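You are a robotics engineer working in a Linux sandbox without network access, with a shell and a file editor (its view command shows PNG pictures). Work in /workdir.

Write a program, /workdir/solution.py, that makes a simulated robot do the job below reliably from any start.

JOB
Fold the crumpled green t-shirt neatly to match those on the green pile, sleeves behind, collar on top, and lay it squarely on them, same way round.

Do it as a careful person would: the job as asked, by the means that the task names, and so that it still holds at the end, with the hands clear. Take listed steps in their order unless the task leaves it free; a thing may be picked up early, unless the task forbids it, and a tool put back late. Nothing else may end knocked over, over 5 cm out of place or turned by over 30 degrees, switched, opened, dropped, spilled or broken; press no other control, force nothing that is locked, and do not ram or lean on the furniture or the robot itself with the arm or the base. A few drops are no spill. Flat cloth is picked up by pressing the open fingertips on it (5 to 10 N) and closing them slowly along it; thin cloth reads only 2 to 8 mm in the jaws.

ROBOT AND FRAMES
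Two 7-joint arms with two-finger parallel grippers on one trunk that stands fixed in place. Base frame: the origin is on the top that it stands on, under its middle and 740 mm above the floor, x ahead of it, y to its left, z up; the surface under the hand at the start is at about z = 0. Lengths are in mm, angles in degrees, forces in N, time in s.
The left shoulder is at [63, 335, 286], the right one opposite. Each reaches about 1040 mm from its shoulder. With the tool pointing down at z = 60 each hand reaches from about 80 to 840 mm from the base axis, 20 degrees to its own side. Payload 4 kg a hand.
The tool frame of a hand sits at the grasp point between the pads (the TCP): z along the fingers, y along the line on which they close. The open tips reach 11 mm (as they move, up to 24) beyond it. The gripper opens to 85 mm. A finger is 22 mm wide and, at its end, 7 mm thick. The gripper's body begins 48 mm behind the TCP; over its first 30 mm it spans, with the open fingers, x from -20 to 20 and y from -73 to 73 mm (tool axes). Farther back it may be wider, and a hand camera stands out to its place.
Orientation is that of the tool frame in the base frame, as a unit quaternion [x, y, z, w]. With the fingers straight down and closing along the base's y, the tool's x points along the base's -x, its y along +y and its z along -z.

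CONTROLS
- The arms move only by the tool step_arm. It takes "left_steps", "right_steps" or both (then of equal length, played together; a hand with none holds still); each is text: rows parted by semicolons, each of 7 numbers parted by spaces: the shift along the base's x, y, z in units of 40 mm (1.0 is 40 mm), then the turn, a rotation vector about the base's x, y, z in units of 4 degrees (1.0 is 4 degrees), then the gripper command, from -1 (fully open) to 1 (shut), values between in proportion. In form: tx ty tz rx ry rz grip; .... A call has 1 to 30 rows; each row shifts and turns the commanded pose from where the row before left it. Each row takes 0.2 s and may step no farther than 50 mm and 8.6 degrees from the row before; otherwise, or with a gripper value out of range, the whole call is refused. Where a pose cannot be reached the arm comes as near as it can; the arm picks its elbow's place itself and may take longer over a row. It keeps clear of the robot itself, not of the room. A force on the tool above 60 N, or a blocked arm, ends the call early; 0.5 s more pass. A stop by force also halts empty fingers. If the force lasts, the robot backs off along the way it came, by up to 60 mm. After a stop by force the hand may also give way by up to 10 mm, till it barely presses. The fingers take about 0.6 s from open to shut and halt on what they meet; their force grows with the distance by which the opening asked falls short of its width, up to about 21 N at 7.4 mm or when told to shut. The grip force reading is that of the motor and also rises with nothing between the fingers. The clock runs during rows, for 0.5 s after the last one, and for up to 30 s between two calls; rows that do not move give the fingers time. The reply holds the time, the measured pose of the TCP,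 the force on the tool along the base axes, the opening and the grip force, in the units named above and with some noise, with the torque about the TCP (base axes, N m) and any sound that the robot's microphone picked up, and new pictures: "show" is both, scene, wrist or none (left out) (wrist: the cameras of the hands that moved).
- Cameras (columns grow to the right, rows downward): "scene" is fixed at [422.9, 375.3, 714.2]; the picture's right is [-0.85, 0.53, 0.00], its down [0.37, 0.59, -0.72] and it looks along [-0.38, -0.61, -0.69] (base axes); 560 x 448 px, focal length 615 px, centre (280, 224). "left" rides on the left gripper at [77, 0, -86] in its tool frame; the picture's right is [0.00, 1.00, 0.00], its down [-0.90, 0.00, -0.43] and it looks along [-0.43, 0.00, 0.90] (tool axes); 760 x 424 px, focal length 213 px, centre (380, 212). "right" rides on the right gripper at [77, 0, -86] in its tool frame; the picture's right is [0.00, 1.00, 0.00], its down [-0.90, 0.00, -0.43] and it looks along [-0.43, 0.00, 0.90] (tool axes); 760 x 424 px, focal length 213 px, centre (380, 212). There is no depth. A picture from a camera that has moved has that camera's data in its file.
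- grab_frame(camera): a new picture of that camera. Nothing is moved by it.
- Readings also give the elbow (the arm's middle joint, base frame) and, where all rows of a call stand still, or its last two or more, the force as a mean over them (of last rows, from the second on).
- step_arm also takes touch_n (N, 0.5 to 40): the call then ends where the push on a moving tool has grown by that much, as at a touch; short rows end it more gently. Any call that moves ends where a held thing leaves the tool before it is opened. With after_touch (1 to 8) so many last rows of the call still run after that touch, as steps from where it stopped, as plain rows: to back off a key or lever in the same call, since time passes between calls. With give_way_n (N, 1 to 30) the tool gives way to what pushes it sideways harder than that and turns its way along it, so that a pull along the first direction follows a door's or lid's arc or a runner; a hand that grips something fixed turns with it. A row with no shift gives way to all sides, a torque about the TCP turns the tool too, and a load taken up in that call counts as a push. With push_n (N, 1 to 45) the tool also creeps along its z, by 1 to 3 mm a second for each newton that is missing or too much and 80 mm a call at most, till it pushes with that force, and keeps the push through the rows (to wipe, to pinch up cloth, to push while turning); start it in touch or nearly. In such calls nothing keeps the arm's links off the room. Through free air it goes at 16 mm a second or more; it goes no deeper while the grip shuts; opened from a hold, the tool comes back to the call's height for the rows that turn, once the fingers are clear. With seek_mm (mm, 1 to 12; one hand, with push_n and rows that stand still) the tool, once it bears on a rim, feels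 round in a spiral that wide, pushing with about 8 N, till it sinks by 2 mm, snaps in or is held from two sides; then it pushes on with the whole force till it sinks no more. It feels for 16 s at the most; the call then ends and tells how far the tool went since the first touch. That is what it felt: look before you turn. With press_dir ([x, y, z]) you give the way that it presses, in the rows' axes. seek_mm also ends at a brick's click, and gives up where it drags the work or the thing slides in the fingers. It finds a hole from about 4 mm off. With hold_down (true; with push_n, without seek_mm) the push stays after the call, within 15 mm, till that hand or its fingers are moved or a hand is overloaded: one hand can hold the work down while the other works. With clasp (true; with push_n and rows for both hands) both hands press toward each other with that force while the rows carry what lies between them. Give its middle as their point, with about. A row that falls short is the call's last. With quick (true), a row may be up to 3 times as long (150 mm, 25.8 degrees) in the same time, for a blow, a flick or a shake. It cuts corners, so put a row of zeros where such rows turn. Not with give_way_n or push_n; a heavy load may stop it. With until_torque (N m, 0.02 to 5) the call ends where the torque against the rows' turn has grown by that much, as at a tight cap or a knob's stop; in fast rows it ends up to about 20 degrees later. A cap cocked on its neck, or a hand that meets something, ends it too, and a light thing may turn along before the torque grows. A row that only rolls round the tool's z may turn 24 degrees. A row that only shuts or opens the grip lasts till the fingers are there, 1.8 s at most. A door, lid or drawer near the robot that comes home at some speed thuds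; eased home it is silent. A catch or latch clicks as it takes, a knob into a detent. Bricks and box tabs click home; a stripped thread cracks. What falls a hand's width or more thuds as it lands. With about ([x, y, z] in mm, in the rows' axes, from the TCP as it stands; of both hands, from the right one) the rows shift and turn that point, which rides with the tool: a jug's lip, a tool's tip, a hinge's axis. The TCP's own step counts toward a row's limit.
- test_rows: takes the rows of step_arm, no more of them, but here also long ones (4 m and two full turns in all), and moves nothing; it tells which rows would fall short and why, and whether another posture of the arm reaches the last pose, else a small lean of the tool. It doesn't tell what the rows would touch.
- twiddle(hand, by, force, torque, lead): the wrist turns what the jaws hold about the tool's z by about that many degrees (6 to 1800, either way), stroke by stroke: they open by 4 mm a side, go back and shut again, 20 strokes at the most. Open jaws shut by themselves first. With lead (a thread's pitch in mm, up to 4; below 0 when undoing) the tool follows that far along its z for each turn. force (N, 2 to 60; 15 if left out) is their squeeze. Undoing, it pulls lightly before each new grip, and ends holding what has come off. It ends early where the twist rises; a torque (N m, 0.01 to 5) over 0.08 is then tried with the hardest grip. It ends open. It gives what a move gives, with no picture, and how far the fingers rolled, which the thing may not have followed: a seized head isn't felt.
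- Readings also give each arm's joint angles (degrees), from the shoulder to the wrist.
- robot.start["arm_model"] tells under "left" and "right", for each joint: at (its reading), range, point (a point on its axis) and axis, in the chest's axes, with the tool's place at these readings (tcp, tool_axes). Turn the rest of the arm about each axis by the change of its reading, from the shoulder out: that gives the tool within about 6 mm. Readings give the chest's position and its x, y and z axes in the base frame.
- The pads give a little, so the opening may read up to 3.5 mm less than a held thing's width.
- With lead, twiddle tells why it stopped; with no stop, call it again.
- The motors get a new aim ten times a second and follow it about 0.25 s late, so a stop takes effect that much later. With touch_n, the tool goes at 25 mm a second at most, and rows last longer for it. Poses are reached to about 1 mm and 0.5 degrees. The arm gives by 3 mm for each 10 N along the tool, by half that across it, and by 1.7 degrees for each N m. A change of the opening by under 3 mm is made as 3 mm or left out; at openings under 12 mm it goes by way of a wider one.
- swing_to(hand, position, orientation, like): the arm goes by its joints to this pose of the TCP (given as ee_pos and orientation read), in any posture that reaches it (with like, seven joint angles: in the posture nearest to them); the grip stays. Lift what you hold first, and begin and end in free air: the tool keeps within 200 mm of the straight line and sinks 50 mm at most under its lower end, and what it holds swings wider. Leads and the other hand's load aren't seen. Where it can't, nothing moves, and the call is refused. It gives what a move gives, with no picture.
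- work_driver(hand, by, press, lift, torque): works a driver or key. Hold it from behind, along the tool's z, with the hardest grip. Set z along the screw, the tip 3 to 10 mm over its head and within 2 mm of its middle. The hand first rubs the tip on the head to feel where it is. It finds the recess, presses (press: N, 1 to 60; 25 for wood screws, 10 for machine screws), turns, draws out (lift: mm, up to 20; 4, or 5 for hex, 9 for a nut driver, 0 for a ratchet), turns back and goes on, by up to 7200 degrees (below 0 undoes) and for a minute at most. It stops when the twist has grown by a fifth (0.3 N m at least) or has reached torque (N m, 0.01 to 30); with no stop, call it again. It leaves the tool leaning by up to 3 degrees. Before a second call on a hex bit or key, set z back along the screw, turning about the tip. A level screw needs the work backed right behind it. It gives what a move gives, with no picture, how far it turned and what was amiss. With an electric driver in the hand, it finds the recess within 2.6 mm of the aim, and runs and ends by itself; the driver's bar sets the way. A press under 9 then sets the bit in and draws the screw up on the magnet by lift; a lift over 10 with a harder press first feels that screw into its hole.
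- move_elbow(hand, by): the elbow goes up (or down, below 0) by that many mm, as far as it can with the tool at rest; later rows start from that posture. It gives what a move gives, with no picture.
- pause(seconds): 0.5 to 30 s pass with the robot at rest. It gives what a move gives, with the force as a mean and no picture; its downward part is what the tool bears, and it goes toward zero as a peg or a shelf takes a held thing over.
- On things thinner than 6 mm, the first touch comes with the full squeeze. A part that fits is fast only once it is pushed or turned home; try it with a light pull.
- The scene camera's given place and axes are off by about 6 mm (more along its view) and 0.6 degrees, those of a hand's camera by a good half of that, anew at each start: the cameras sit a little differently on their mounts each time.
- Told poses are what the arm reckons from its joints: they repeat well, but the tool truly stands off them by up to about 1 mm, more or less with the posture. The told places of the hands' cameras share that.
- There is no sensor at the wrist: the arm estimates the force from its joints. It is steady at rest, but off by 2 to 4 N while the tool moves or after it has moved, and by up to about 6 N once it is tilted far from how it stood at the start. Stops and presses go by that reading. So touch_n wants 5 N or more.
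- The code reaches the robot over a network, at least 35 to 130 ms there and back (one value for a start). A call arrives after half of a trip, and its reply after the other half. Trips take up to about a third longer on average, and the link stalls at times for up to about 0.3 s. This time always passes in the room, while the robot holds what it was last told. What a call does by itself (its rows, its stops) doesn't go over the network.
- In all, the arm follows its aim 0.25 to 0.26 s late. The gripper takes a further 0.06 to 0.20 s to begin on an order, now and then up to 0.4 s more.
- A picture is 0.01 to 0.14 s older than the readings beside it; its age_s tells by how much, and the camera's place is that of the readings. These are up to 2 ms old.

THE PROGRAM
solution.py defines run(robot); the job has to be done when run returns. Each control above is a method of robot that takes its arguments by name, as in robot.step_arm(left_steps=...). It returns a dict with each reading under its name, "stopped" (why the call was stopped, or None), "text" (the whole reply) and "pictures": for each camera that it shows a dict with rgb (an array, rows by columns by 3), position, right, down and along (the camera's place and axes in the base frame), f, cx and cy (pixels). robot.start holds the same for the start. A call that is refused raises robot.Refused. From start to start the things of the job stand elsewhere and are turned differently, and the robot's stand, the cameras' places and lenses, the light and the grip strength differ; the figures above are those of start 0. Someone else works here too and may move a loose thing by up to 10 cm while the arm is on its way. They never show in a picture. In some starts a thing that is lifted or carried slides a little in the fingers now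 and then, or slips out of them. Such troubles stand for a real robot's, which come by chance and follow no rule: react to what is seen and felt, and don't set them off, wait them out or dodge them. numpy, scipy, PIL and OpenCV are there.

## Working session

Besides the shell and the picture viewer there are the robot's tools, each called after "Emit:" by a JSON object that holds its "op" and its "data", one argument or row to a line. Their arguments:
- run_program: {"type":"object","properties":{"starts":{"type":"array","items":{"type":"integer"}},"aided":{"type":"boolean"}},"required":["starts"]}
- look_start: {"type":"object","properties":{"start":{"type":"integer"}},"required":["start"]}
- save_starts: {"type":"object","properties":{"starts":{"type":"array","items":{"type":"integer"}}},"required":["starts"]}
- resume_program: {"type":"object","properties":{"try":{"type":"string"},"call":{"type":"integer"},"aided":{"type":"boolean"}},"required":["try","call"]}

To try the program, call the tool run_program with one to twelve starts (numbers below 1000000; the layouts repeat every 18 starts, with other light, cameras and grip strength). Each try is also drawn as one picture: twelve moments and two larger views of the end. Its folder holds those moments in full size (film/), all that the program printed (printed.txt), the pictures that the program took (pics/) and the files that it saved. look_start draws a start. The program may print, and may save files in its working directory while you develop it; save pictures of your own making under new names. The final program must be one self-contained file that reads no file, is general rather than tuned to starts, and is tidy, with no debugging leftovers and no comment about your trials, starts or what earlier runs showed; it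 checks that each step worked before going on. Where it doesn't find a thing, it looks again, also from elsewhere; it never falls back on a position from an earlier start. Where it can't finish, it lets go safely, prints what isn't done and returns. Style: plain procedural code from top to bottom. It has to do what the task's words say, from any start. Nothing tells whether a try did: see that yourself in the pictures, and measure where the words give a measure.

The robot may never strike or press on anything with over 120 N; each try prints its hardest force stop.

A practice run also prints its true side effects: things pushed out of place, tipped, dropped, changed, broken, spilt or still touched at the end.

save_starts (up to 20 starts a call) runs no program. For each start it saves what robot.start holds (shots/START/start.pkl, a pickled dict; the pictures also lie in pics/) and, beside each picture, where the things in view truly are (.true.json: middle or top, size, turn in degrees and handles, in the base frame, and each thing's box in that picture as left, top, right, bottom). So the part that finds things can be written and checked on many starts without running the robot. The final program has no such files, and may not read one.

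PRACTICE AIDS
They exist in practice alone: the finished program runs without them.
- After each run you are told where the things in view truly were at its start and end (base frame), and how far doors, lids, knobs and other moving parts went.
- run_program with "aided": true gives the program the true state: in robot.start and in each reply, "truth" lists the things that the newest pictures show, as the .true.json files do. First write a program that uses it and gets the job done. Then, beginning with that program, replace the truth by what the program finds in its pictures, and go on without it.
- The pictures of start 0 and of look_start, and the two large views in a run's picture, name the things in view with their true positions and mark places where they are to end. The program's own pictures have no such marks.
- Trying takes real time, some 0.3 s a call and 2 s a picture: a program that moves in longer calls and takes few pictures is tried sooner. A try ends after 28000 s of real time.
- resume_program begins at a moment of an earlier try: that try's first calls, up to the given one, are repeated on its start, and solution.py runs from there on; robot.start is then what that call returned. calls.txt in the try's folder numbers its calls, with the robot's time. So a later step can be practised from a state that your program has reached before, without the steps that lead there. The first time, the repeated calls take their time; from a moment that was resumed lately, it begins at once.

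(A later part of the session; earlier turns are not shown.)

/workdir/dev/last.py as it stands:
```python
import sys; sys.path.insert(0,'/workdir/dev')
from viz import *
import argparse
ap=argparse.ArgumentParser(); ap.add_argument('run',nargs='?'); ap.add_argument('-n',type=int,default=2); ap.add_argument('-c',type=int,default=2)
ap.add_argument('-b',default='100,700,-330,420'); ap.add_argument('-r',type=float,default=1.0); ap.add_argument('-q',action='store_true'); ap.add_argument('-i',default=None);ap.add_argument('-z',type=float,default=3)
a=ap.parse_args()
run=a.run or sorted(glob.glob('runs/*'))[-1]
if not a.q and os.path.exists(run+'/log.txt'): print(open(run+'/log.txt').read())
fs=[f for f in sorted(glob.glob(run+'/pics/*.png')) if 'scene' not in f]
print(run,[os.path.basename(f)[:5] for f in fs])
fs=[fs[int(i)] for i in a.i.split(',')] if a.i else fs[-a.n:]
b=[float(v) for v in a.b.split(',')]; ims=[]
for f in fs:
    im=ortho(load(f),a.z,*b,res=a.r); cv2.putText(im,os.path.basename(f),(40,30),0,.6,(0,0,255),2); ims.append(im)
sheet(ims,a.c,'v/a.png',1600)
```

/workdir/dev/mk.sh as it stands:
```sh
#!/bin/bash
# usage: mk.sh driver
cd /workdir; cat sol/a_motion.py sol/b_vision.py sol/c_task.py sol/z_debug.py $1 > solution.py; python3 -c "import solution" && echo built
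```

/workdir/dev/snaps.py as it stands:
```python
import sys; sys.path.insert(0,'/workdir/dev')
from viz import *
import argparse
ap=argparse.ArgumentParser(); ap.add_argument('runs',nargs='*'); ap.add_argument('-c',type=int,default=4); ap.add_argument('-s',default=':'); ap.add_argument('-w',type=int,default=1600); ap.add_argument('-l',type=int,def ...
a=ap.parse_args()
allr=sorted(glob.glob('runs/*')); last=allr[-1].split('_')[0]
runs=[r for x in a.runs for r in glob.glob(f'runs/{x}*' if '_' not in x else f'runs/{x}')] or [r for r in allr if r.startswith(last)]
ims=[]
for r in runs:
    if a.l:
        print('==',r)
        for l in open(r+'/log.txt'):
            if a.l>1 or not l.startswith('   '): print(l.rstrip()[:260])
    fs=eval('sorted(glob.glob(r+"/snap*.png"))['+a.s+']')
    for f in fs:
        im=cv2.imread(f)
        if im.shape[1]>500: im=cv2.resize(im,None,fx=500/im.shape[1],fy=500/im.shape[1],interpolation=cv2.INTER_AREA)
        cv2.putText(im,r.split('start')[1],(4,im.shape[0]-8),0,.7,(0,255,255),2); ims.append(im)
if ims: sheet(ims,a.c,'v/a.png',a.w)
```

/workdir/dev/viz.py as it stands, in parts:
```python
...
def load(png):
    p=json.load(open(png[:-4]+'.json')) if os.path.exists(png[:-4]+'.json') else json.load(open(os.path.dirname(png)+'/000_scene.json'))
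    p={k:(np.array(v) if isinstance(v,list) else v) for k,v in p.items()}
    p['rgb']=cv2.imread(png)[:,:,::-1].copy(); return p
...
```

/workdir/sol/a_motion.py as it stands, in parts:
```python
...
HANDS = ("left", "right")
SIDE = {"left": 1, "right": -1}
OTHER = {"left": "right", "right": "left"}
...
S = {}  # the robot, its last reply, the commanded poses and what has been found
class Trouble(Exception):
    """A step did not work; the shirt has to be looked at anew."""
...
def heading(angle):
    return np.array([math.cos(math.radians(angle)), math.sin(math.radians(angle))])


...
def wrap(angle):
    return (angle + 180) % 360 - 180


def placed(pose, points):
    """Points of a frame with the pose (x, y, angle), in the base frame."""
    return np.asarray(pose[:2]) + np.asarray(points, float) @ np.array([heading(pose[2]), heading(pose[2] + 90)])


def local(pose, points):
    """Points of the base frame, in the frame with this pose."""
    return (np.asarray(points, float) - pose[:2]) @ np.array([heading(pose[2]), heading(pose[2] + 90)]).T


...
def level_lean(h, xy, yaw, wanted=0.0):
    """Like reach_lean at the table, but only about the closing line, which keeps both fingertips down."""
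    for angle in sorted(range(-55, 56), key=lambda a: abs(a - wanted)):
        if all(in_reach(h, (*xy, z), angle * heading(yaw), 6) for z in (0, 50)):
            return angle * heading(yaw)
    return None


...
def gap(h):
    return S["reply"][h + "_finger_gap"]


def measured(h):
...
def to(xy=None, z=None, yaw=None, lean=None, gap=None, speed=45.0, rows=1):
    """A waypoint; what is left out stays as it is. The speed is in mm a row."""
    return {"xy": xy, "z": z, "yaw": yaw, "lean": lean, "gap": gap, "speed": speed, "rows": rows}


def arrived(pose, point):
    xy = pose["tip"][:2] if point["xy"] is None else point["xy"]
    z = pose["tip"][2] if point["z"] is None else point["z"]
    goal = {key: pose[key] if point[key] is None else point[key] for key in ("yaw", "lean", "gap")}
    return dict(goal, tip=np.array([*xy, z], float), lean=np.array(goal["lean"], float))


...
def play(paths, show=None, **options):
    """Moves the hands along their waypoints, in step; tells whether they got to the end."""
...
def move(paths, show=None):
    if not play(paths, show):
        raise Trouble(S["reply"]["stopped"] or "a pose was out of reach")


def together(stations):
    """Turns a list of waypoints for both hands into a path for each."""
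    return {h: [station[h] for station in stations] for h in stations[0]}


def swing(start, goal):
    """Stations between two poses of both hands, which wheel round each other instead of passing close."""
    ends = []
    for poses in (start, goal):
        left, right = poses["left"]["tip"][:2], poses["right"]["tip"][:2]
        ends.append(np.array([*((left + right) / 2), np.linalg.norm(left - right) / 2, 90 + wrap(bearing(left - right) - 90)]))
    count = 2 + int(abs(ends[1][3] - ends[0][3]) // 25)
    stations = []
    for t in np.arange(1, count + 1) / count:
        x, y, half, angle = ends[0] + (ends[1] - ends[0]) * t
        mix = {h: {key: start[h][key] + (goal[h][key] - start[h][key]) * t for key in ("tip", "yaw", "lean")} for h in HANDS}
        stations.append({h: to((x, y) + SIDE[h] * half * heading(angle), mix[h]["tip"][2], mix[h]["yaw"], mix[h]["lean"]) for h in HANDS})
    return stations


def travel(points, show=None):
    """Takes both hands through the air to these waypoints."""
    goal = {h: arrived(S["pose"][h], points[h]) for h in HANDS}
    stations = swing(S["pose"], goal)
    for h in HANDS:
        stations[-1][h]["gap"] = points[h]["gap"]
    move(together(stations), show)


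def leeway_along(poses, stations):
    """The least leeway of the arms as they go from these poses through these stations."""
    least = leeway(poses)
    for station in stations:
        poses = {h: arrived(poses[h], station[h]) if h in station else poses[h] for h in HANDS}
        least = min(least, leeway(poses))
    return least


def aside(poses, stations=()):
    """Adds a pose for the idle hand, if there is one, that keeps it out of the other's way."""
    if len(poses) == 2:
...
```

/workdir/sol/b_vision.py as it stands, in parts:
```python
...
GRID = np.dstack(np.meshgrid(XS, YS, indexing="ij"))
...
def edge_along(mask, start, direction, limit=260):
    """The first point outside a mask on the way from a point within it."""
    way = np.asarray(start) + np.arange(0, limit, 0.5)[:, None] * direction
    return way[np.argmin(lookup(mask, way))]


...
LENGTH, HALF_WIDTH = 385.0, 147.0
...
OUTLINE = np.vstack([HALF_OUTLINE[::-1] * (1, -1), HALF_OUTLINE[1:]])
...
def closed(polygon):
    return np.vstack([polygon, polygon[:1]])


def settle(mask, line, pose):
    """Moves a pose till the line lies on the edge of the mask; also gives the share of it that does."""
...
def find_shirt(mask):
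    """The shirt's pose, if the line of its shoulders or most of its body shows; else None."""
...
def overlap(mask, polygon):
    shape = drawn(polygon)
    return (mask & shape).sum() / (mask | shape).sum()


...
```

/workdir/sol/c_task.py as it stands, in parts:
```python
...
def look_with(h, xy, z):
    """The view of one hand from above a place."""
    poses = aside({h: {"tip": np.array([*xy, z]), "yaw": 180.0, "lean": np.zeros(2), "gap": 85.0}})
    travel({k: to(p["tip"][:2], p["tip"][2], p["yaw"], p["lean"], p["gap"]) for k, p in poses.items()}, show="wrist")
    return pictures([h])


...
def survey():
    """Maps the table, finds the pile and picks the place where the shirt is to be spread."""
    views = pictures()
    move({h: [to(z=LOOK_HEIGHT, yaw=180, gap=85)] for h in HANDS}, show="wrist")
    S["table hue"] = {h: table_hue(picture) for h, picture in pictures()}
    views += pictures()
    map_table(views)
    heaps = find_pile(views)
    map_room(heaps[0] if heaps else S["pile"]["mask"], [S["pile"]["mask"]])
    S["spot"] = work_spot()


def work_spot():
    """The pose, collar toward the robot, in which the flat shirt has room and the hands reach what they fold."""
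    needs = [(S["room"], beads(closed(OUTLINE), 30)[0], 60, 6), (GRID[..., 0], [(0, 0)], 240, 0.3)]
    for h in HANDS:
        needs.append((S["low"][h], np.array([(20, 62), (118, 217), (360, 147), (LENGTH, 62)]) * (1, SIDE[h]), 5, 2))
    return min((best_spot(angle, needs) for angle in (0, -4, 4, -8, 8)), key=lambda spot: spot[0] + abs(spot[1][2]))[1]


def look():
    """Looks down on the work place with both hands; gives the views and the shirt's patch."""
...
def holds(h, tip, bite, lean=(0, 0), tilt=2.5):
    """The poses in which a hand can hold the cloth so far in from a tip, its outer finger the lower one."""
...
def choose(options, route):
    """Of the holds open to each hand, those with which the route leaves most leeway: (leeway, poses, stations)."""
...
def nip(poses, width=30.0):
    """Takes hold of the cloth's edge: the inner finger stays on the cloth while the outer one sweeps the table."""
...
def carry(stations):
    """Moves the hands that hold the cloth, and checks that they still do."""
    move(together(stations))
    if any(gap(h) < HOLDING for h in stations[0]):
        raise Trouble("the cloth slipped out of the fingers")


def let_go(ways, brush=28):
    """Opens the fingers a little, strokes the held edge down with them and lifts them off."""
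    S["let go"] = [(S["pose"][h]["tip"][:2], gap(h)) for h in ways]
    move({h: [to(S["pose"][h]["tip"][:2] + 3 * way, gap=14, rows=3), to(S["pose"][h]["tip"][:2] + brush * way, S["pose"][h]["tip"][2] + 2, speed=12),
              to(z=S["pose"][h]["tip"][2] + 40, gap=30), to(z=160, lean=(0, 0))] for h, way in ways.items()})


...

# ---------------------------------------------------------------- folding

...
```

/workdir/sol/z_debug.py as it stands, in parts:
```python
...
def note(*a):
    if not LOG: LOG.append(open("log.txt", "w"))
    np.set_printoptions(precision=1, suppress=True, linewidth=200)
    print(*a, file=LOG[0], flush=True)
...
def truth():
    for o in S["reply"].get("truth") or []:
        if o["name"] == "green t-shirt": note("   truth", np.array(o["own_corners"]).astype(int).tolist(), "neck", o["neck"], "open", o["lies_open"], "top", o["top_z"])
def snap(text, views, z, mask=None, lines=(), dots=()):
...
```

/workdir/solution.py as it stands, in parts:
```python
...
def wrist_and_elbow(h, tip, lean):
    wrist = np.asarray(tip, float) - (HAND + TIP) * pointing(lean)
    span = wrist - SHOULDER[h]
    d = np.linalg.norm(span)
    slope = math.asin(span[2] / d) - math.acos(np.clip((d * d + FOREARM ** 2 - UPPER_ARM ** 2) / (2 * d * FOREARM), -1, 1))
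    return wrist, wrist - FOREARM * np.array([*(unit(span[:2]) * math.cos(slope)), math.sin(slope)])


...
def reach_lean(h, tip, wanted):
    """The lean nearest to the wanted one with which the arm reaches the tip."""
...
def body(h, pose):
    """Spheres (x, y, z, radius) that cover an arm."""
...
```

```bash
cd /workdir; ls runs; cat runs/027_start0/calls.txt | cut -c1-200 | tail -8; cat shots/0/*.true.json 2>/dev/null | head -c 200; ls shots/0 shots/0/pics; python3 -c "
import json,glob
for f in sorted(glob.glob('shots/0/pics/*.true.json')): print(f); print(json.dumps(json.load(open(f)))[:2500])
"
```

```text
002_start1
003_start0
004_start0
004_start15
004_start17
005_start0
005_start1
005_start2
005_start3
005_start4
005_start6
006_start2
007_start2
008_start2
009_start2
010_start2
011_start2
012_start2
013_start2
014_start2
015_start2
016_start2
017_start2
018_start2
019_start2
020_start2
021_start0
021_start12
021_start13
021_start14
021_start16
021_start3
021_start4
021_start7
021_start9
022_start2
023_start2
024_start0
024_start12
024_start14
024_start4
025_start12
026_start2
027_start0
027_start12
027_start14
027_start4
53 162.5 s step_arm
54 166.7 s step_arm
55 167.7 s step_arm
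56 169.5 s step_arm
57 172.6 s step_arm
58 175.0 s step_arm
59 178.1 s step_arm
60 181.1 s step_arm
shots/0:
pics
start.pkl

shots/0/pics:
000_left.json
000_left.png
000_left.true.json
000_right.json
000_right.png
000_right.true.json
000_scene.json
000_scene.png
000_scene.true.json
shots/0/pics/000_left.true.json
{"time_s": 0.0, "things": [{"name": "green t-shirt", "centre": [295.0, -144.0, 22.0], "corners": [[291.0, -37.0, 13.0], [196.0, -76.0, 10.0], [289.0, -236.0, 33.0], [399.0, -176.0, 9.0]], "top_z": 61.0, "own_corners": [[233.0, -182.0, 17.0], [240.0, -151.0, 2.0], [294.0, -173.0, 1.0], [255.0, -35.0, 1.0]], "lies_open": 0.23, "neck": [331.0, -133.0, 4.0], "box": [207, 0, 344, 119]}, {"name": "folded green t-shirt", "centre": [284.0, -482.0, 51.0], "size": [180.0, 199.0, 20.0], "yaw": -90.0, "tilt": 0, "foot_top_z": [41.0, 61.0], "box": [0, 0, 123, 109]}, {"name": "folded green t-shirt", "centre": [279.0, -481.0, 30.0], "size": [180.0, 199.0, 20.0], "yaw": -89.0, "tilt": 0, "foot_top_z": [18.0, 43.0], "box": [64, 0, 135, 106]}, {"name": "folded green t-shirt", "centre": [285.0, -487.0, 10.0], "size": [180.0, 199.0, 20.0], "yaw": -91.0, "tilt": 0, "foot_top_z": [-2.0, 22.0], "box": [71, 0, 145, 109]}, {"name": "folded purple t-shirt", "centre": [554.0, -346.0, 30.0], "size": [180.0, 199.0, 20.0], "yaw": -89.0, "tilt": 0, "foot_top_z": [18.0, 43.0], "box": [145, 152, 255, 237]}, {"name": "folded purple t-shirt", "centre": [560.0, -352.0, 10.0], "size": [180.0, 199.0, 20.0], "yaw": -91.0, "tilt": 0, "foot_top_z": [-2.0, 22.0], "box": [227, 156, 257, 235]}, {"name": "peg basket", "centre": [575.0, 210.0, 25.0], "size": [160.0, 170.0, 50.0], "yaw": -90.0, "tilt": 0, "foot_top_z": [0.0, 50.0], "box": [424, 164, 518, 246]}]}
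shots/0/pics/000_right.true.json
{"time_s": 0.0, "things": [{"name": "green t-shirt", "centre": [295.0, -144.0, 22.0], "corners": [[291.0, -37.0, 13.0], [196.0, -76.0, 10.0], [289.0, -236.0, 33.0], [399.0, -176.0, 9.0]], "top_z": 61.0, "own_corners": [[233.0, -182.0, 17.0], [240.0, -151.0, 2.0], [294.0, -173.0, 1.0], [255.0, -35.0, 1.0]], "lies_open": 0.23, "neck": [331.0, -133.0, 4.0], "box": [573, 0, 740, 135]}, {"name": "folded green t-shirt", "centre": [284.0, -482.0, 51.0], "size": [180.0, 199.0, 20.0], "yaw": -90.0, "tilt": 0, "foot_top_z": [41.0, 61.0], "box": [346, 0, 482, 124]}, {"name": "folded green t-shirt", "centre": [279.0, -481.0, 30.0], "size": [180.0, 199.0, 20.0], "yaw": -89.0, "tilt": 0, "foot_top_z": [18.0, 43.0]}, {"name": "folded green t-shirt", "centre": [285.0, -487.0, 10.0], "size": [180.0, 199.0, 20.0], "yaw": -91.0, "tilt": 0, "foot_top_z": [-2.0, 22.0], "box": [348, 80, 430, 124]}, {"name": "folded purple t-shirt", "centre": [554.0, -346.0, 30.0], "size": [180.0, 199.0, 20.0], "yaw": -89.0, "tilt": 0, "foot_top_z": [18.0, 43.0], "box": [426, 171, 527, 261]}, {"name": "folded purple t-shirt", "centre": [560.0, -352.0, 10.0], "size": [180.0, 199.0, 20.0], "yaw": -91.0, "tilt": 0, "foot_top_z": [-2.0, 22.0], "box": [420, 171, 467, 251]}, {"name": "peg basket", "centre": [575.0, 210.0, 25.0], "size": [160.0, 170.0, 50.0], "yaw": -90.0, "tilt": 0, "foot_top_z": [0.0, 50.0], "box": [676, 185, 760, 273]}]}
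shots/0/pics/000_scene.true.json
{"time_s": 0.0, "things": [{"name": "green t-shirt", "centre": [295.0, -144.0, 22.0], "corners": [[291.0, -37.0, 13.0], [196.0, -76.0, 10.0], [289.0, -236.0, 33.0], [399.0, -176.0, 9.0]], "top_z": 61.0, "own_corners": [[233.0, -182.0, 17.0], [240.0, -151.0, 2.0], [294.0, -173.0, 1.0], [255.0, -35.0, 1.0]], "lies_open": 0.23, "neck": [331.0, -133.0, 4.0], "box": [76, 275, 243, 396]}, {"name": "folded green t-shirt", "centre": [284.0, -482.0, 51.0], "size": [180.0, 199.0, 20.0], "yaw": -90.0, "tilt": 0, "foot_top_z": [41.0, 61.0], "box": [14, 134, 144, 223]}, {"name": "folded green t-shirt", "centre": [279.0, -481.0, 30.0], "size": [180.0, 199.0, 20.0], "yaw": -89.0, "tilt": 0, "foot_top_z": [18.0, 43.0], "box": [20, 169, 150, 231]}, {"name": "folded green t-shirt", "centre": [285.0, -487.0, 10.0], "size": [180.0, 199.0, 20.0], "yaw": -91.0, "tilt": 0, "foot_top_z": [-2.0, 22.0], "box": [20, 191, 146, 239]}, {"name": "folded purple t-shirt", "centre": [554.0, -346.0, 30.0], "size": [180.0, 199.0, 20.0], "yaw": -89.0, "tilt": 0, "foot_top_z": [18.0, 43.0], "box": [0, 284, 7, 319]}, {"name": "folded purple t-shirt", "centre": [560.0, -352.0, 10.0], "size": [180.0, 199.0, 20.0], "yaw": -91.0, "tilt": 0, "foot_top_z": [-2.0, 22.0]}, {"name": "peg basket", "centre": [575.0, 210.0, 25.0], "size": [160.0, 170.0, 50.0], "yaw": -90.0, "tilt": 0, "foot_top_z": [0.0, 50.0]}]}
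```

View /workdir/start0/pics/000_scene.png

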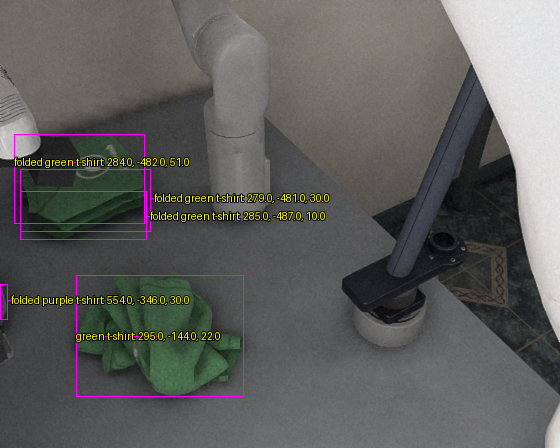

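```bash
cd /workdir; python3 - <<'E'
s=open('sol/c_task.py').read()
i=s.index('# ---------------------------------------------------------------- folding')
open('sol/c_task.py','w').write(s[:i].rstrip()+"\n")
E
cat > sol/d_fold.py <<'E'


# ---------------------------------------------------------------- folding

def fold_route(poses, line, land, lean):
    """Stations that carry the held edge over a fold line, given as a pose whose axis points to that edge."""
    out = heading(line[2])
    stations = []
    for t in np.arange(1, 7) / 6:
        stations.append({})
        for h, p in poses.items():
            radius = local(line, p["tip"][:2])[0]
            xy = p["tip"][:2] - out * radius * (1 - math.cos(math.pi * t))
            z = 6 + (land - 6) * t + (3 + 0.8 * radius) * math.sin(math.pi * t)
            stations[-1][h] = to(xy, z, lean=p["lean"] * (1 - t) + out * lean * t, speed=25)
    return stations


def fold_over(tips, line, bite, land):
    """Folds the cloth over a line by these tips; tells whether the hands could reach them."""
    room, poses, stations = choose({h: holds(h, tip, bite) for h, tip in tips.items()}, lambda chosen: fold_route(chosen, line, land, 32))
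    note("fold_over", tips, room)
    if room > 0:
        nip(poses, bite + 8)
        carry(stations)
        let_go({h: -heading(line[2]) for h in tips})
    return room > 0


def outline_with(folded, half, length=LENGTH):
    """The shirt's outline with these sides folded in, and folded to this length."""
    return np.c_[OUTLINE[:, 0].clip(0, length), OUTLINE[:, 1].clip(-half if -1 in folded else -999, half if 1 in folded else 999)]


def check(pose, outline, what, least=0.88):
    """Looks whether the shirt has this outline; gives its patch and its pose."""
    views, shirt = look()
    pose, fit = settle(shirt, closed(outline), pose)
    share = overlap(shirt, placed(pose, outline))
    note("CHECK", what, pose, round(fit, 2), round(share, 3), widths(shirt, pose))
    snap(f"{what} {fit:.2f} {share:.3f}", views, 4, None, [placed(pose, closed(outline))])
    if share < least:
        raise Trouble(what + " did not come out right")
    return shirt, pose


def fold_side(shirt, pose, side, half, both=True):
    """Folds a side in with its sleeve: with both hands if they reach, else the hem first and then the sleeve."""
    out = pose[2] + 90 * side
    near = "left" if side > 0 else "right"
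    cuff, hem = ((edge_along(shirt, placed(pose, (u, 0)), heading(out)), out + 180) for u in (118, LENGTH - 27))
    line = np.array([*placed(pose, (100, side * (half + 2))), out - 2 * side])
    if both and fold_over({near: cuff, OTHER[near]: hem}, line, 19, 14):
        return
    if not fold_over({near: hem}, line, 19, 14):
        raise Trouble("the hem is out of reach")
    shirt, _ = check(pose, outline_with([], half), "the hem", 0)
    if not fold_over({near: (edge_along(shirt, placed(pose, (118, 0)), heading(out)), out + 180)}, line, 19, 14):
        raise Trouble("a sleeve is out of reach")


def fold_in_half(shirt, pose, length):
    """Lays the hem just behind the collar."""
    hem = {h: (edge_along(shirt, placed(pose, (300, 58 * SIDE[h])), heading(pose[2])), pose[2] + 180) for h in HANDS}
    if not fold_over(hem, np.array([*placed(pose, (length + 3, 0)), pose[2]]), 22, 22):
        raise Trouble("the hem is out of reach")


def fold(pose, both=True):
    """Folds the flat shirt to the size of the pile; gives its patch and its pose."""
    length, half = S["pile"]["size"] * (1, 0.5)
    shirt, pose = check(pose, OUTLINE, "spreading")
    folded = []
    for side in (1, -1):
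        fold_side(shirt, pose, side, half, both)
        folded.append(side)
        shirt, pose = check(pose, outline_with(folded, half), "a side fold")
    fold_in_half(shirt, pose, length)
    return check(pose, outline_with(folded, half, length), "the last fold")


# ---------------------------------------------------------------- onto the pile

def stack_route(poses, pose, lean):
    """Stations that lift the folded shirt by its fold and lay it on the pile, turned over."""
    pile, top = S["pile"]["pose"], S["pile"]["top"]
    turn = wrap(pile[2] + 180 - pose[2])
    held = {h: local(pose, p["tip"][:2]) for h, p in poses.items()}
    hang = np.mean([u for u, _ in held.values()])
    end = S["pile"]["size"][0] / 2 - np.mean([p["bite"] for p in poses.values()])
    stations = [{h: to(placed(pose, (u - back * hang, v)), up * hang, speed=25) for h, (u, v) in held.items()}
                for back, up in ((0.1, 0.35), (0.4, 0.85), (0.75, 1.25))]
    stations.append({h: to(z=top + hang + 45, rows=3) for h in HANDS})
    way = [(-hang - 10, hang + 45, 0)] * 2 + [(-hang - 5, hang, 0)]
    way += [(hang * (math.sin(a) - 1), 20 + (hang - 22) * math.cos(a), a / (math.pi / 2)) for a in np.radians([20, 40, 55, 70, 82, 90])]
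    for along, z, t in way:
        stations.append({h: to(placed(pile, (end + along, -held[h][1])), top + z, p["yaw"] + turn,
                               placed((0, 0, turn), p["lean"]) - lean[h] * t * heading(pile[2]), speed=30 if z > hang else 20, rows=2)
                         for h, p in poses.items()})
    return stations


def stack(shirt, pose):
    """Takes the folded shirt by its fold and lays it on the pile."""
    pile = S["pile"]["pose"]
    options = {}
    for h in HANDS:
        edge = edge_along(shirt, placed(pose, (100, 60 * SIDE[h])), heading(pose[2]))
        lean = level_lean(h, placed(pile, (0, -60 * SIDE[h])), pile[2] + 90)
        options[h] = holds(h, (edge, pose[2] + 180), 24, np.zeros(2) if lean is None else lean, 7)
    for lean in itertools.product((30, 20, 10, 0), repeat=2):
        room, poses, stations = choose(options, lambda chosen: stack_route(chosen, pose, dict(zip(HANDS, lean))))
        note("stack", lean, room, poses and [(p["yaw"], p["lean"]) for p in poses.values()])
        if room > 5:
            nip(poses, 42)
            carry(stations)
            let_go({h: heading(pile[2]) for h in HANDS}, opening=20)
            return
    raise Trouble("the hands cannot both reach the pile")


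def begin(robot):
    S.update(robot=robot, reply=robot.start)
    S["pose"] = {h: dict(measured(h), gap=gap(h)) for h in HANDS}
E
python3 - <<'E'
s=open('/workdir/sol/c_task.py').read()
s=s.replace("def let_go(ways, brush=28):","def let_go(ways, brush=28, opening=14):").replace("+ 3 * way, gap=14, rows=3)","+ 3 * way, gap=opening, rows=3)").replace('to(z=S["pose"][h]["tip"][2] + 40, gap=30), to(z=160, lean=(0, 0))]','to(z=S["pose"][h]["tip"][2] + 40, gap=30), to(z=S["pose"][h]["tip"][2] + 150, lean=(0, 0))]')
open('/workdir/sol/c_task.py','w').write(s)
E
cat >> sol/z_debug.py <<'E'
def widths(shirt, pose):
    f = local(pose, GRID[shirt])
    out = []
    for u in (50, 110, 180, 250, 310, 370):
        v = f[abs(f[:, 0] - u) < 4][:, 1]
        if len(v): out.append(f"{u}:{v.min():.0f}/{v.max():.0f}")
    return " ".join(out) + f" u {f[:,0].min():.0f}/{f[:,0].max():.0f}"
def resurvey(robot):
    """for resumed runs: rebuild the maps (cached per layout)"""
    import pickle, os
    begin(robot)
    key = "/workdir/cache/%s.pkl" % os.getcwd().split("start")[-1]
    note("cwd", os.getcwd())
    yc = (S["pose"]["left"]["tip"][1] + S["pose"]["right"]["tip"][1]) / 2
    S["walls"] = np.minimum(730 - GRID[..., 0], GRID[..., 1] - (yc - 620))
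    travel({"left": to((459, yc + 88), 340, 180, (0, 0), 85), "right": to((438, yc - 450), 280, 180, (0, 0), 85)}, show="wrist")
    survey()
def admire():
    c = S["pile"]["pose"]
    h = "right"
    views = look_with(h, c[:2] + (10, 0), 230); truth()
    S["spot"] = np.array([c[0], c[1] + 80, 0])
    box = placed(c, np.array([(1, 1), (1, -1), (-1, -1), (-1, 1), (1, 1)]) * S["pile"]["size"] / 2)
    snap("end", views, S["pile"]["top"] + 8, None, [box])
    move({h: [to(c[:2] + (30, 190), 130, 90, (0, -40))]}, show="both")
E
sed -i 's#sol/c_task.py sol/z_debug.py#sol/c_task.py sol/d_fold.py sol/z_debug.py#' dev/mk.sh
cat > dev/f1.py <<'E'
def run(robot):
    resurvey(robot)
    note("spot", S["spot"])
    try:
        views, shirt = look()
        pose = find_shirt(shirt)
        shirt, pose = fold(settle(shirt, closed(OUTLINE), pose)[0], BOTH)
        stack(shirt, pose)
        admire()
    except Trouble as e:
        note("TROUBLE", e)
BOTH = True
E
dev/mk.sh dev/f1.py
```

```text
built
```

Emit:
{"op": "resume_program", "data": {
  "try": "027_start0",
  "call": 60,
  "aided": true
}}

```text
start 0: the program ran to its end; ended at 221 s after 12 calls; force stops 0; side effects: none; picture: runs/028_start0/film.png
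truly, at the start (base frame, mm): green t-shirt middle [295.0, -144.0, 22.0], its own corners (two of the hem, then the upper outer ends) [[233.0, -182.0, 17.0], [240.0, -151.0, 2.0], [294.0, -173.0, 1.0], [255.0, -35.0, 1.0]], the middle of its top edge [331.0, -133.0, 4.0], 23% lying open; folded green t-shirt middle [284.0, -482.0, 51.0], turned -90.0 degrees; folded green t-shirt middle [279.0, -481.0, 30.0], turned -89.0 degrees; folded green t-shirt middle [285.0, -487.0, 10.0], turned -91.0 degrees; folded purple t-shirt middle [554.0, -346.0, 30.0], turned -89.0 degrees; folded purple t-shirt middle [560.0, -352.0, 10.0], turned -91.0 degrees; peg basket middle [575.0, 210.0, 25.0], turned -90.0 degrees
truly, at the end (base frame, mm): green t-shirt middle [408.0, -78.0, 5.0], its own corners (two of the hem, then the upper outer ends) [[601.0, -19.0, 12.0], [608.0, -201.0, 9.0], [314.0, -270.0, 5.0], [305.0, -98.0, 16.0]], the middle of its top edge [232.0, -47.0, 2.0], 75% lying open; peg basket middle [575.0, 210.0, 25.0], turned -90.0 degrees; folded purple t-shirt middle [554.0, -346.0, 30.0], turned -89.0 degrees; folded purple t-shirt middle [560.0, -352.0, 10.0], turned -91.0 degrees; folded green t-shirt middle [284.0, -482.0, 51.0], turned -90.0 degrees; folded green t-shirt middle [279.0, -481.0, 30.0], turned -89.0 degrees; folded green t-shirt middle [285.0, -487.0, 10.0], turned -91.0 degrees
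```

```bash
cd /workdir; python3 dev/snaps.py -l 2 -c 3 -s 1: -w 1500 | cut -c1-200 | grep -v "^   #" 
```

```text
== runs/028_start0
cwd /workdir/runs/028_start0
print height 54 0.9824370546881489
pile 54 (array([ 284., -484., -180.]), array([194., 178.]))
spot [236. -60.   0.]
   truth [[607, 82, 4], [606, -204, 9], [312, -271, 5], [315, 171, 10]] neck [230.0, -50.0, 2.0] open 0.98 top 16.0
   find_shirt yoke 1.0 [221.  -50.    0.1] whole 0.95 [223.2 -52.6  -0.4]
   truth [[607, 82, 4], [606, -204, 9], [312, -271, 5], [315, 171, 10]] neck [230.0, -50.0, 2.0] open 0.98 top 16.0
CHECK spreading [222.9 -52.4  -0.6] 0.99 0.956 50:-141/151 110:-221/229 180:-144/140 250:-143/139 310:-144/140 370:-148/138 u 5/389
fold_over {'left': (array([343.2, 167.4]), np.float64(269.410495008096)), 'right': (array([582.3,  83.4]), np.float64(269.410495008096))} 26.75
SHORT {'left': array([ 332., -104.,  164.]), 'right': array([577., -42., 164.])} ['left hand out of reach, approached as far as the arm can: row 11 (row 11: the arm would meet the other arm; short by 
TROUBLE a pose was out of reach
```

View /workdir/v/a.png

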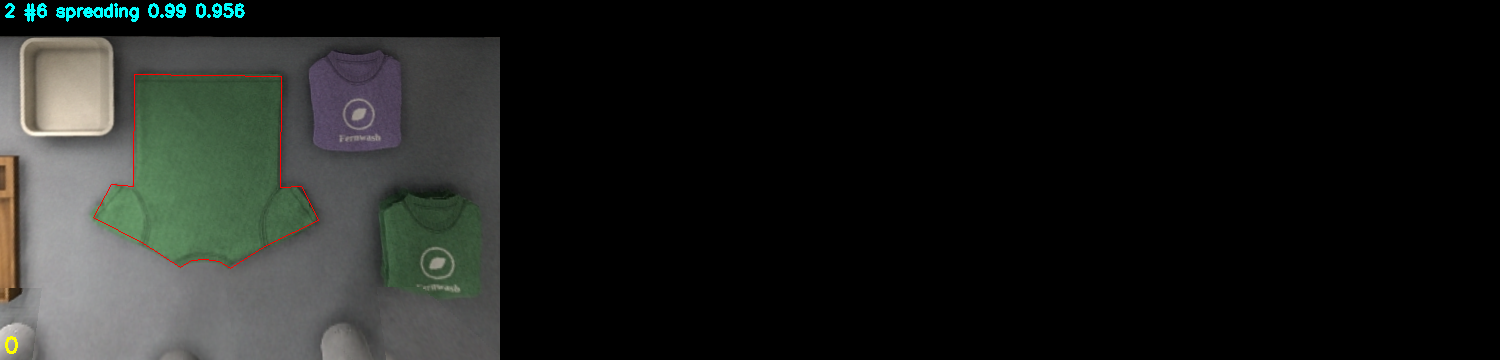

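```bash
cd /workdir; tail -9 runs/028_start0/log.txt | cut -c1-420; cat > /tmp/q.py <<'E'
import sys; sys.path.insert(0,'/workdir')
from solution import *
S["walls"] = np.minimum(730 - GRID[..., 0], GRID[..., 1] +685)
def P(t,y,l): return {"tip":np.array(t,float),"yaw":y,"lean":np.array(l,float)}
for z,l in ((14,32),(54,32),(100,20),(130,10),(164,0),(164,32)):
    p={"left":P((332,-104,z),180,(0,l)),"right":P((577,-42,z),180,(0,l))}
    a,b=body("left",p["left"]),body("right",p["right"])
    d=np.linalg.norm(a[:,None,:3]-b[:,:3],axis=2)-a[:,None,3]-b[:,3]
    i,j=np.unravel_index(d.argmin(),d.shape)
    print(z,l,d.min().round(),i,j,a[i].round(),b[j].round(), [np.round(x) for x in wrist_and_elbow("right",p["right"]["tip"],reach_lean("right",p["right"]["tip"],p["right"]["lean"]))])
E
python3 /tmp/q.py; python3 dev/last.py -q >/dev/null; ls runs/028_start0/film
```

```text
fold_over {'left': (array([343.2, 167.4]), np.float64(269.410495008096)), 'right': (array([582.3,  83.4]), np.float64(269.410495008096))} 26.75
   #7 [498s t=202.4] l [344. 163. 110.] y179 l[-0. -3.] g27.2 F[-2.  1. -0.] j3 48 j7 2 | r [583.  77. 111.] y180 l[-0. -3.] g27.2 F[-2.  1.  2.] j3 7 j7 -37 |
   #8 [500s t=204.1] l [344. 162.  30.] y179 l[-0. -3.] g27.2 F[-2.  0. -1.] j3 34 j7 16 | r [583.  78.  30.] y180 l[-0. -3.] g27.2 F[-1.  0.  2.] j3 7 j7 -37 |
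   #9 [506s t=206.0] l [344. 162.   1.] y179 l[-0. -3.] g27.6 F[-1. -1.  5.] j3 28 j7 23 | r [583.  78.   1.] y180 l[-0. -3.] g27.2 F[-1.  1.  5.] j3 7 j7 -37 |
   #10 [518s t=208.6] l [343. 151.  15.] y179 l[ 0. -2.] g2.4 F[-2.  0. -0.] j3 32 j7 18 | r [582.  66.  16.] y179 l[-0. -3.] g2.4 F[-0.  2. -2.] j3 7 j7 -36 |
   #11 [540s t=213.2] l [333. -76.  15.] y179 l[ 1. 32.] g2.4 F[-2.  1. -2.] j3 47 j7 -45 | r [579. -14.  15.] y180 l[ 1. 32.] g2.4 F[ 0.  1. -1.] j3 -22 j7 5 |
   #12 [569s t=221.1] l [ 332. -104.  160.] y179 l[-0.  1.] g29.6 F[-0.  0. -0.] j3 49 j7 -33 | r [577. -42. 165.] y180 l[-0. -0.] g29.6 F[1. 1. 1.] j3 1 j7 -29 |
SHORT {'left': array([ 332., -104.,  164.]), 'right': array([577., -42., 164.])} ['left hand out of reach, approached as far as the arm can: row 11 (row 11: the arm would meet the other arm; short by 5.0 mm and 1.0 degrees)']
TROUBLE a pose was out of reach
14 32 46.0 12 19 [ 296. -199.  343.   47.] [ 227. -296.  417.   47.] [array([ 577., -219.,  297.]), array([ 386., -261.,  543.])]
54 32 40.0 11 19 [ 315. -241.  356.   47.] [ 217. -298.  429.   47.] [array([ 577., -219.,  337.]), array([ 368., -265.,  567.])]
100 20 34.0 11 18 [ 313. -180.  434.   47.] [ 246. -270.  495.   47.] [array([ 577., -156.,  414.]), array([ 333., -240.,  593.])]
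130 10 27.0 10 14 [ 332. -162.  460.   44.] [ 407. -177.  550.   47.] [array([ 577., -100.,  459.]), array([ 320., -216.,  597.])]
164 0 9.0 10 14 [ 332. -104.  499.   44.] [ 404. -139.  558.   47.] [array([577., -42., 498.]), array([ 315., -190.,  589.])]
164 32 13.0 11 18 [ 305. -226.  465.   47.] [ 236. -294.  510.   47.] [array([ 577., -219.,  447.]), array([ 318., -276.,  615.])]
00_0s.png
01_14s.png
02_32s.png
03_50s.png
04_68s.png
05_81s.png
06_101s.png
07_116s.png
08_147s.png
09_167s.png
10_202s.png
11_221s.png
```

View /workdir/runs/028_start0/film.png

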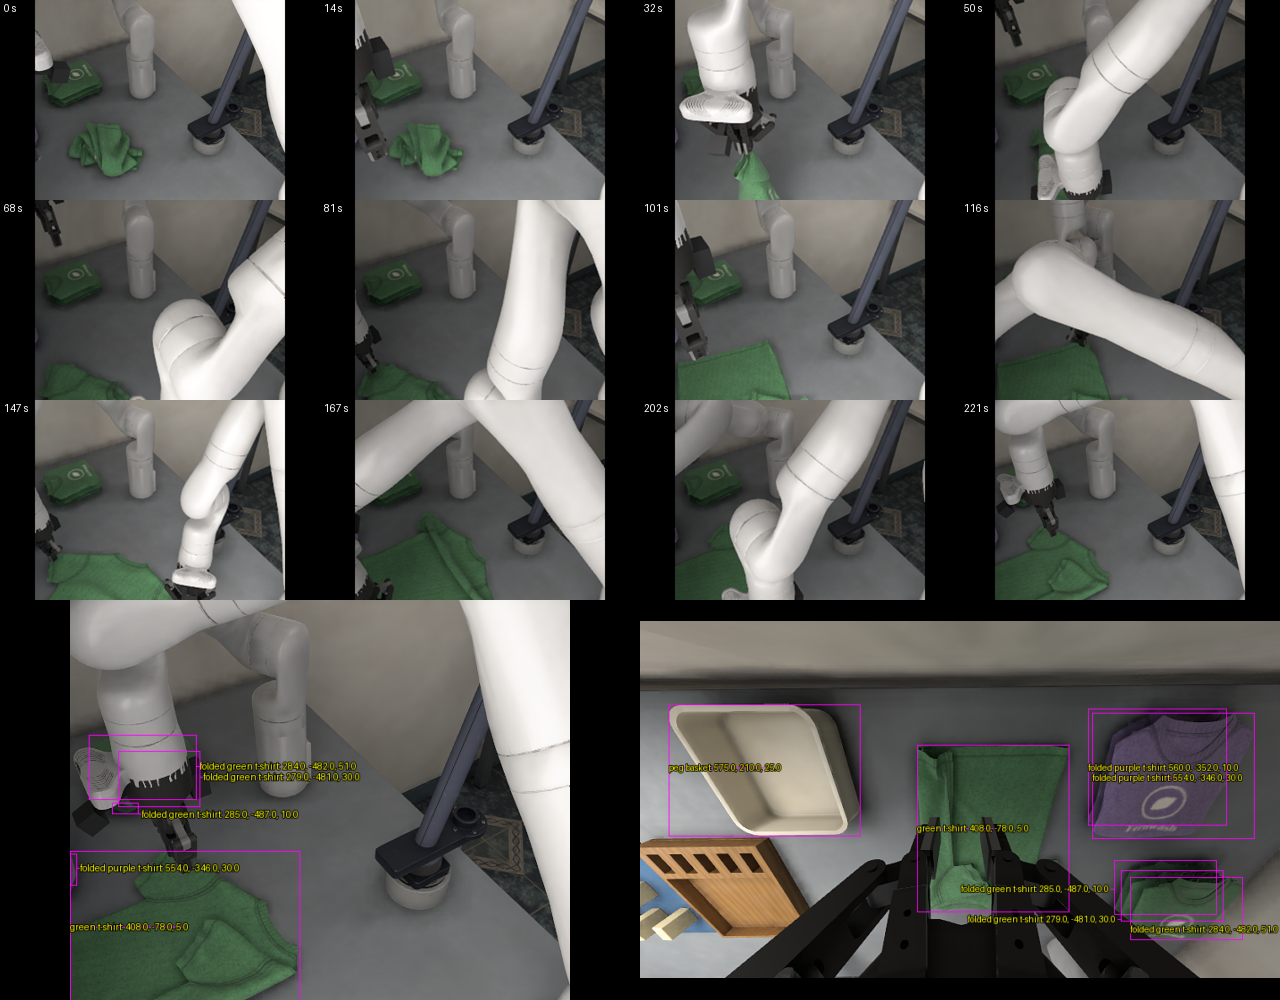

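```bash
cd /workdir; python3 - <<'E'
s=open('sol/a_motion.py').read()
a=s.index('def travel(');b=s.index('def leeway_along')
s=s[:a]+'''def travel(points, show=None):
    """Takes both hands through the air to these waypoints, by way of their own sides if the straight way is tight."""
    goal = {h: arrived(S["pose"][h], points[h]) for h in HANDS}
    for attempt in range(3):
        ways = [] if attempt else [swing(S["pose"], goal)]
        for x, y in ((400, 150), (400, 260)):
            via = {h: arrived(S["pose"][h], to((x, S["middle"] + y * SIDE[h]), 260, 180, (0, 0))) for h in HANDS}
            ways.append(swing(S["pose"], via) + swing(via, goal))
            for first in HANDS:
                half = dict(S["pose"], **{first: via[first]})
                ways.append(swing(S["pose"], half) + swing(half, via) + swing(via, goal))
        stations = max(ways, key=lambda way: min(leeway_along(S["pose"], way[:-1]), 25))
        for h in HANDS:
            stations[-1][h]["gap"] = points[h]["gap"]
        if play(together(stations), show):
            return
    raise Trouble("the arms could not get where they had to")


'''+s[b:]
s=s.replace("count = 2 + int(abs(ends[1][3] - ends[0][3]) // 25)","count = 3 + int(abs(ends[1][3] - ends[0][3]) // 25)")
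open('sol/a_motion.py','w').write(s)
s=open('sol/c_task.py').read()
s=s.replace('''to(z=S["pose"][h]["tip"][2] + 40, gap=30), to(z=S["pose"][h]["tip"][2] + 150, lean=(0, 0))]''','''to(z=S["pose"][h]["tip"][2] + 40, gap=30), to(z=S["pose"][h]["tip"][2] + 85)]''')
s=s.replace('''    S["spot"] = work_spot()
''','''    S["spot"] = work_spot()
    S["middle"] = S["spot"][1]
''')
open('sol/c_task.py','w').write(s)
s=open('sol/d_fold.py').read()
s+='''    S["middle"] = np.mean([S["pose"][h]["tip"][1] for h in HANDS])
'''
open('sol/d_fold.py','w').write(s)
E
dev/mk.sh dev/f1.py
```

```text
built
```

Emit:
{"op": "resume_program", "data": {
  "try": "027_start0",
  "call": 60,
  "aided": true
}}

```text
start 0: the program ran to its end; ended at 235 s after 18 calls; force stops 0; side effects: tee is still touched; picture: runs/029_start0/film.png
truly, at the start (base frame, mm): green t-shirt middle [295.0, -144.0, 22.0], its own corners (two of the hem, then the upper outer ends) [[233.0, -182.0, 17.0], [240.0, -151.0, 2.0], [294.0, -173.0, 1.0], [255.0, -35.0, 1.0]], the middle of its top edge [331.0, -133.0, 4.0], 23% lying open; folded green t-shirt middle [284.0, -482.0, 51.0], turned -90.0 degrees; folded green t-shirt middle [279.0, -481.0, 30.0], turned -89.0 degrees; folded green t-shirt middle [285.0, -487.0, 10.0], turned -91.0 degrees; folded purple t-shirt middle [554.0, -346.0, 30.0], turned -89.0 degrees; folded purple t-shirt middle [560.0, -352.0, 10.0], turned -91.0 degrees; peg basket middle [575.0, 210.0, 25.0], turned -90.0 degrees
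truly, at the end (base frame, mm): green t-shirt middle [409.0, -71.0, 14.0], its own corners (two of the hem, then the upper outer ends) [[604.0, -27.0, 13.0], [598.0, -138.0, 58.0], [314.0, -150.0, 106.0], [313.0, -104.0, 21.0]], the middle of its top edge [233.0, -49.0, 2.0], 57% lying open; folded purple t-shirt middle [554.0, -346.0, 30.0], turned -89.0 degrees; folded purple t-shirt middle [560.0, -352.0, 10.0], turned -91.0 degrees; peg basket middle [575.0, 210.0, 25.0], turned -90.0 degrees; folded green t-shirt middle [284.0, -482.0, 51.0], turned -90.0 degrees; folded green t-shirt middle [279.0, -481.0, 30.0], turned -89.0 degrees; folded green t-shirt middle [285.0, -487.0, 10.0], turned -91.0 degrees
```

```bash
cd /workdir; python3 dev/snaps.py -l 2 -c 3 -s 2: -w 1500 | cut -c1-200 | grep -v "^   #" | tail -n +9 
```

```text
CHECK spreading [223.5 -52.1  -0.7] 0.99 0.954 50:-137/153 110:-221/229 180:-144/140 250:-143/139 310:-144/140 370:-148/138 u 4/390
fold_over {'left': (array([344., 167.]), np.float64(269.3455252532631)), 'right': (array([583. ,  83.3]), np.float64(269.3455252532631))} 28.75
   truth [[602, -25, 13], [608, -200, 10], [314, -270, 5], [312, -102, 21]] neck [232.0, -47.0, 2.0] open 0.75 top 21.0
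CHECK a side fold [225.3 -54.4  -0.5] 0.98 0.954 50:-137/87 110:-217/85 180:-142/84 250:-141/85 310:-141/87 370:-144/84 u 4/388
fold_over {'right': (array([ 341.3, -269. ]), np.float64(89.4640914114688)), 'left': (array([ 581.9, -203.3]), np.float64(89.4640914114688))} 32.31097429136608
SHORT {'right': array([336., -40.,  14.]), 'left': array([580., -93.,  14.])} ['right hand out of reach, approached as far as the arm can: row 9 (row 9: the arm would meet the other arm; short by 14.0
TROUBLE a pose was out of reach
```

View /workdir/v/a.png

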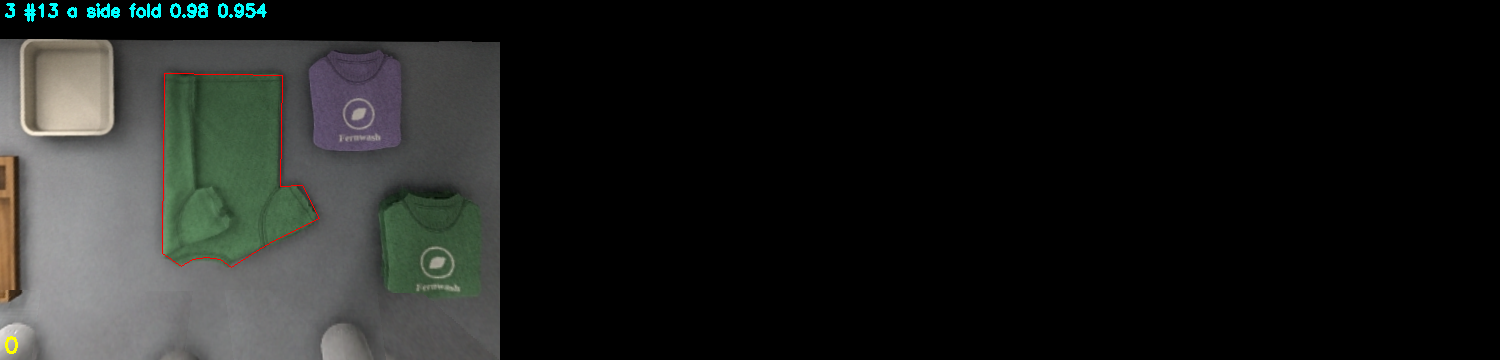

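```bash
cd /workdir; tail -4 runs/029_start0/log.txt | cut -c1-330; sed -i 's/BOTH = True/BOTH = False/' dev/f1.py; dev/mk.sh dev/f1.py
```

```text
   #17 [125s t=232.0] l [ 583. -185.   19.] y179 l[11.  3.] g2.4 F[-1.  1. -1.] j3 48 j7 -36 | r [ 342. -252.   17.] y180 l[-0.  2.] g2.0 F[ 1.  0. -1.] j3 -6 j7 -15 |
   #18 [152s t=235.2] l [ 581. -131.   51.] y180 l[  5. -16.] g2.4 F[-2.  0.  0.] j3 20 j7 -15 | r [ 339. -141.   98.] y179 l[  0. -15.] g2.0 F[-1.  0.  1.] j3 6 j7 -52 |
SHORT {'right': array([336., -40.,  14.]), 'left': array([580., -93.,  14.])} ['right hand out of reach, approached as far as the arm can: row 9 (row 9: the arm would meet the other arm; short by 14.0 mm and 1.0 degrees)']
TROUBLE a pose was out of reach
built
```

Emit:
{"op": "resume_program", "data": {
  "try": "027_start0",
  "call": 60,
  "aided": true
}}

```text
start 0: the program ran to its end; ended at 287 s after 39 calls; force stops 0; side effects: tee is still touched; picture: runs/030_start0/film.png
truly, at the start (base frame, mm): green t-shirt middle [295.0, -144.0, 22.0], its own corners (two of the hem, then the upper outer ends) [[233.0, -182.0, 17.0], [240.0, -151.0, 2.0], [294.0, -173.0, 1.0], [255.0, -35.0, 1.0]], the middle of its top edge [331.0, -133.0, 4.0], 23% lying open; folded green t-shirt middle [284.0, -482.0, 51.0], turned -90.0 degrees; folded green t-shirt middle [279.0, -481.0, 30.0], turned -89.0 degrees; folded green t-shirt middle [285.0, -487.0, 10.0], turned -91.0 degrees; folded purple t-shirt middle [554.0, -346.0, 30.0], turned -89.0 degrees; folded purple t-shirt middle [560.0, -352.0, 10.0], turned -91.0 degrees; peg basket middle [575.0, 210.0, 25.0], turned -90.0 degrees
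truly, at the end (base frame, mm): green t-shirt middle [344.0, -54.0, 19.0], its own corners (two of the hem, then the upper outer ends) [[267.0, -25.0, 67.0], [260.0, -81.0, 61.0], [345.0, -69.0, 31.0], [347.0, -76.0, 10.0]], the middle of its top edge [238.0, -54.0, 2.0], 28% lying open; folded green t-shirt middle [284.0, -482.0, 51.0], turned -90.0 degrees; folded purple t-shirt middle [554.0, -346.0, 30.0], turned -89.0 degrees; folded green t-shirt middle [279.0, -481.0, 30.0], turned -89.0 degrees; peg basket middle [575.0, 210.0, 25.0], turned -90.0 degrees; folded green t-shirt middle [285.0, -487.0, 10.0], turned -91.0 degrees; folded purple t-shirt middle [560.0, -352.0, 10.0], turned -91.0 degrees; guest tray middle [305.0, 430.0, 13.0], turned -90.0 degrees
```

```bash
cd /workdir; python3 dev/snaps.py -l 2 -c 3 -s 2: -w 1500 | cut -c1-200 | grep -v "^   #" | tail -n +9 
```

```text
CHECK spreading [223.1 -52.6  -0.5] 0.99 0.953 50:-139/153 110:-221/229 180:-144/140 250:-143/139 310:-145/139 370:-148/138 u 4/388
fold_over {'left': (array([582.2,  83.5]), np.float64(269.53002041945666))} 28.75
   truth [[599, -17, 13], [607, -203, 9], [312, -270, 5], [349, 166, 9]] neck [236.0, -44.0, 2.0] open 0.9 top 27.0
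CHECK the hem [228.5 -46.   -2. ] 0.76 0.88 50:-146/126 110:-222/216 180:-146/170 250:-143/105 310:-141/95 370:-145/89 u 5/388
fold_over {'left': (array([342.8, 159.4]), np.float64(269.53002041945666))} 49.75
   truth [[597, -18, 10], [607, -203, 9], [312, -270, 5], [343, -71, 16]] neck [235.0, -45.0, 2.0] open 0.78 top 25.0
CHECK a side fold [226.8 -46.5  -1.1] 0.98 0.962 50:-144/84 110:-223/91 180:-148/94 250:-147/96 310:-147/91 370:-150/84 u 6/388
fold_over {'right': (array([ 581.7, -205.1]), np.float64(88.8645077644445))} 28.75
   truth [[598, -19, 10], [603, -64, 16], [360, -255, 5], [346, -72, 16]] neck [238.0, -53.0, 2.0] open 0.65 top 25.0
CHECK the hem [230.5 -55.4   6.6] 0.42 0.645 50:-140/81 110:-213/83 180:-130/79 250:-108/72 310:-113/59 370:-118/46 u 6/388
fold_over {'right': (array([ 341.1, -237.3]), np.float64(88.8645077644445))} 49.75
   truth [[598, -19, 10], [600, -63, 16], [351, -64, 36], [347, -76, 11]] neck [238.0, -54.0, 2.0] open 0.54 top 44.0
CHECK a side fold [229.6 -51.8   1.4] 0.94 0.947 50:-85/79 110:-93/89 180:-85/92 250:-88/90 310:-88/83 370:-85/73 u 3/384
fold_over {'left': (array([613.1,  15.4]), np.float64(181.36832588700847)), 'right': (array([ 613.4, -100.6]), np.float64(181.36832588700847))} 1.8067560419879527
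SHORT {'left': array([259.,   7.,  22.]), 'right': array([ 265., -109.,   22.])} ['stops so far: 1', "stopped in row 22 (left hand): the arm was blocked (arm near the robot's body); the commanded pose
TROUBLE stopped in row 22 (left hand): the arm was blocked (arm near the robot's body); the commanded pose is now the measured one
```

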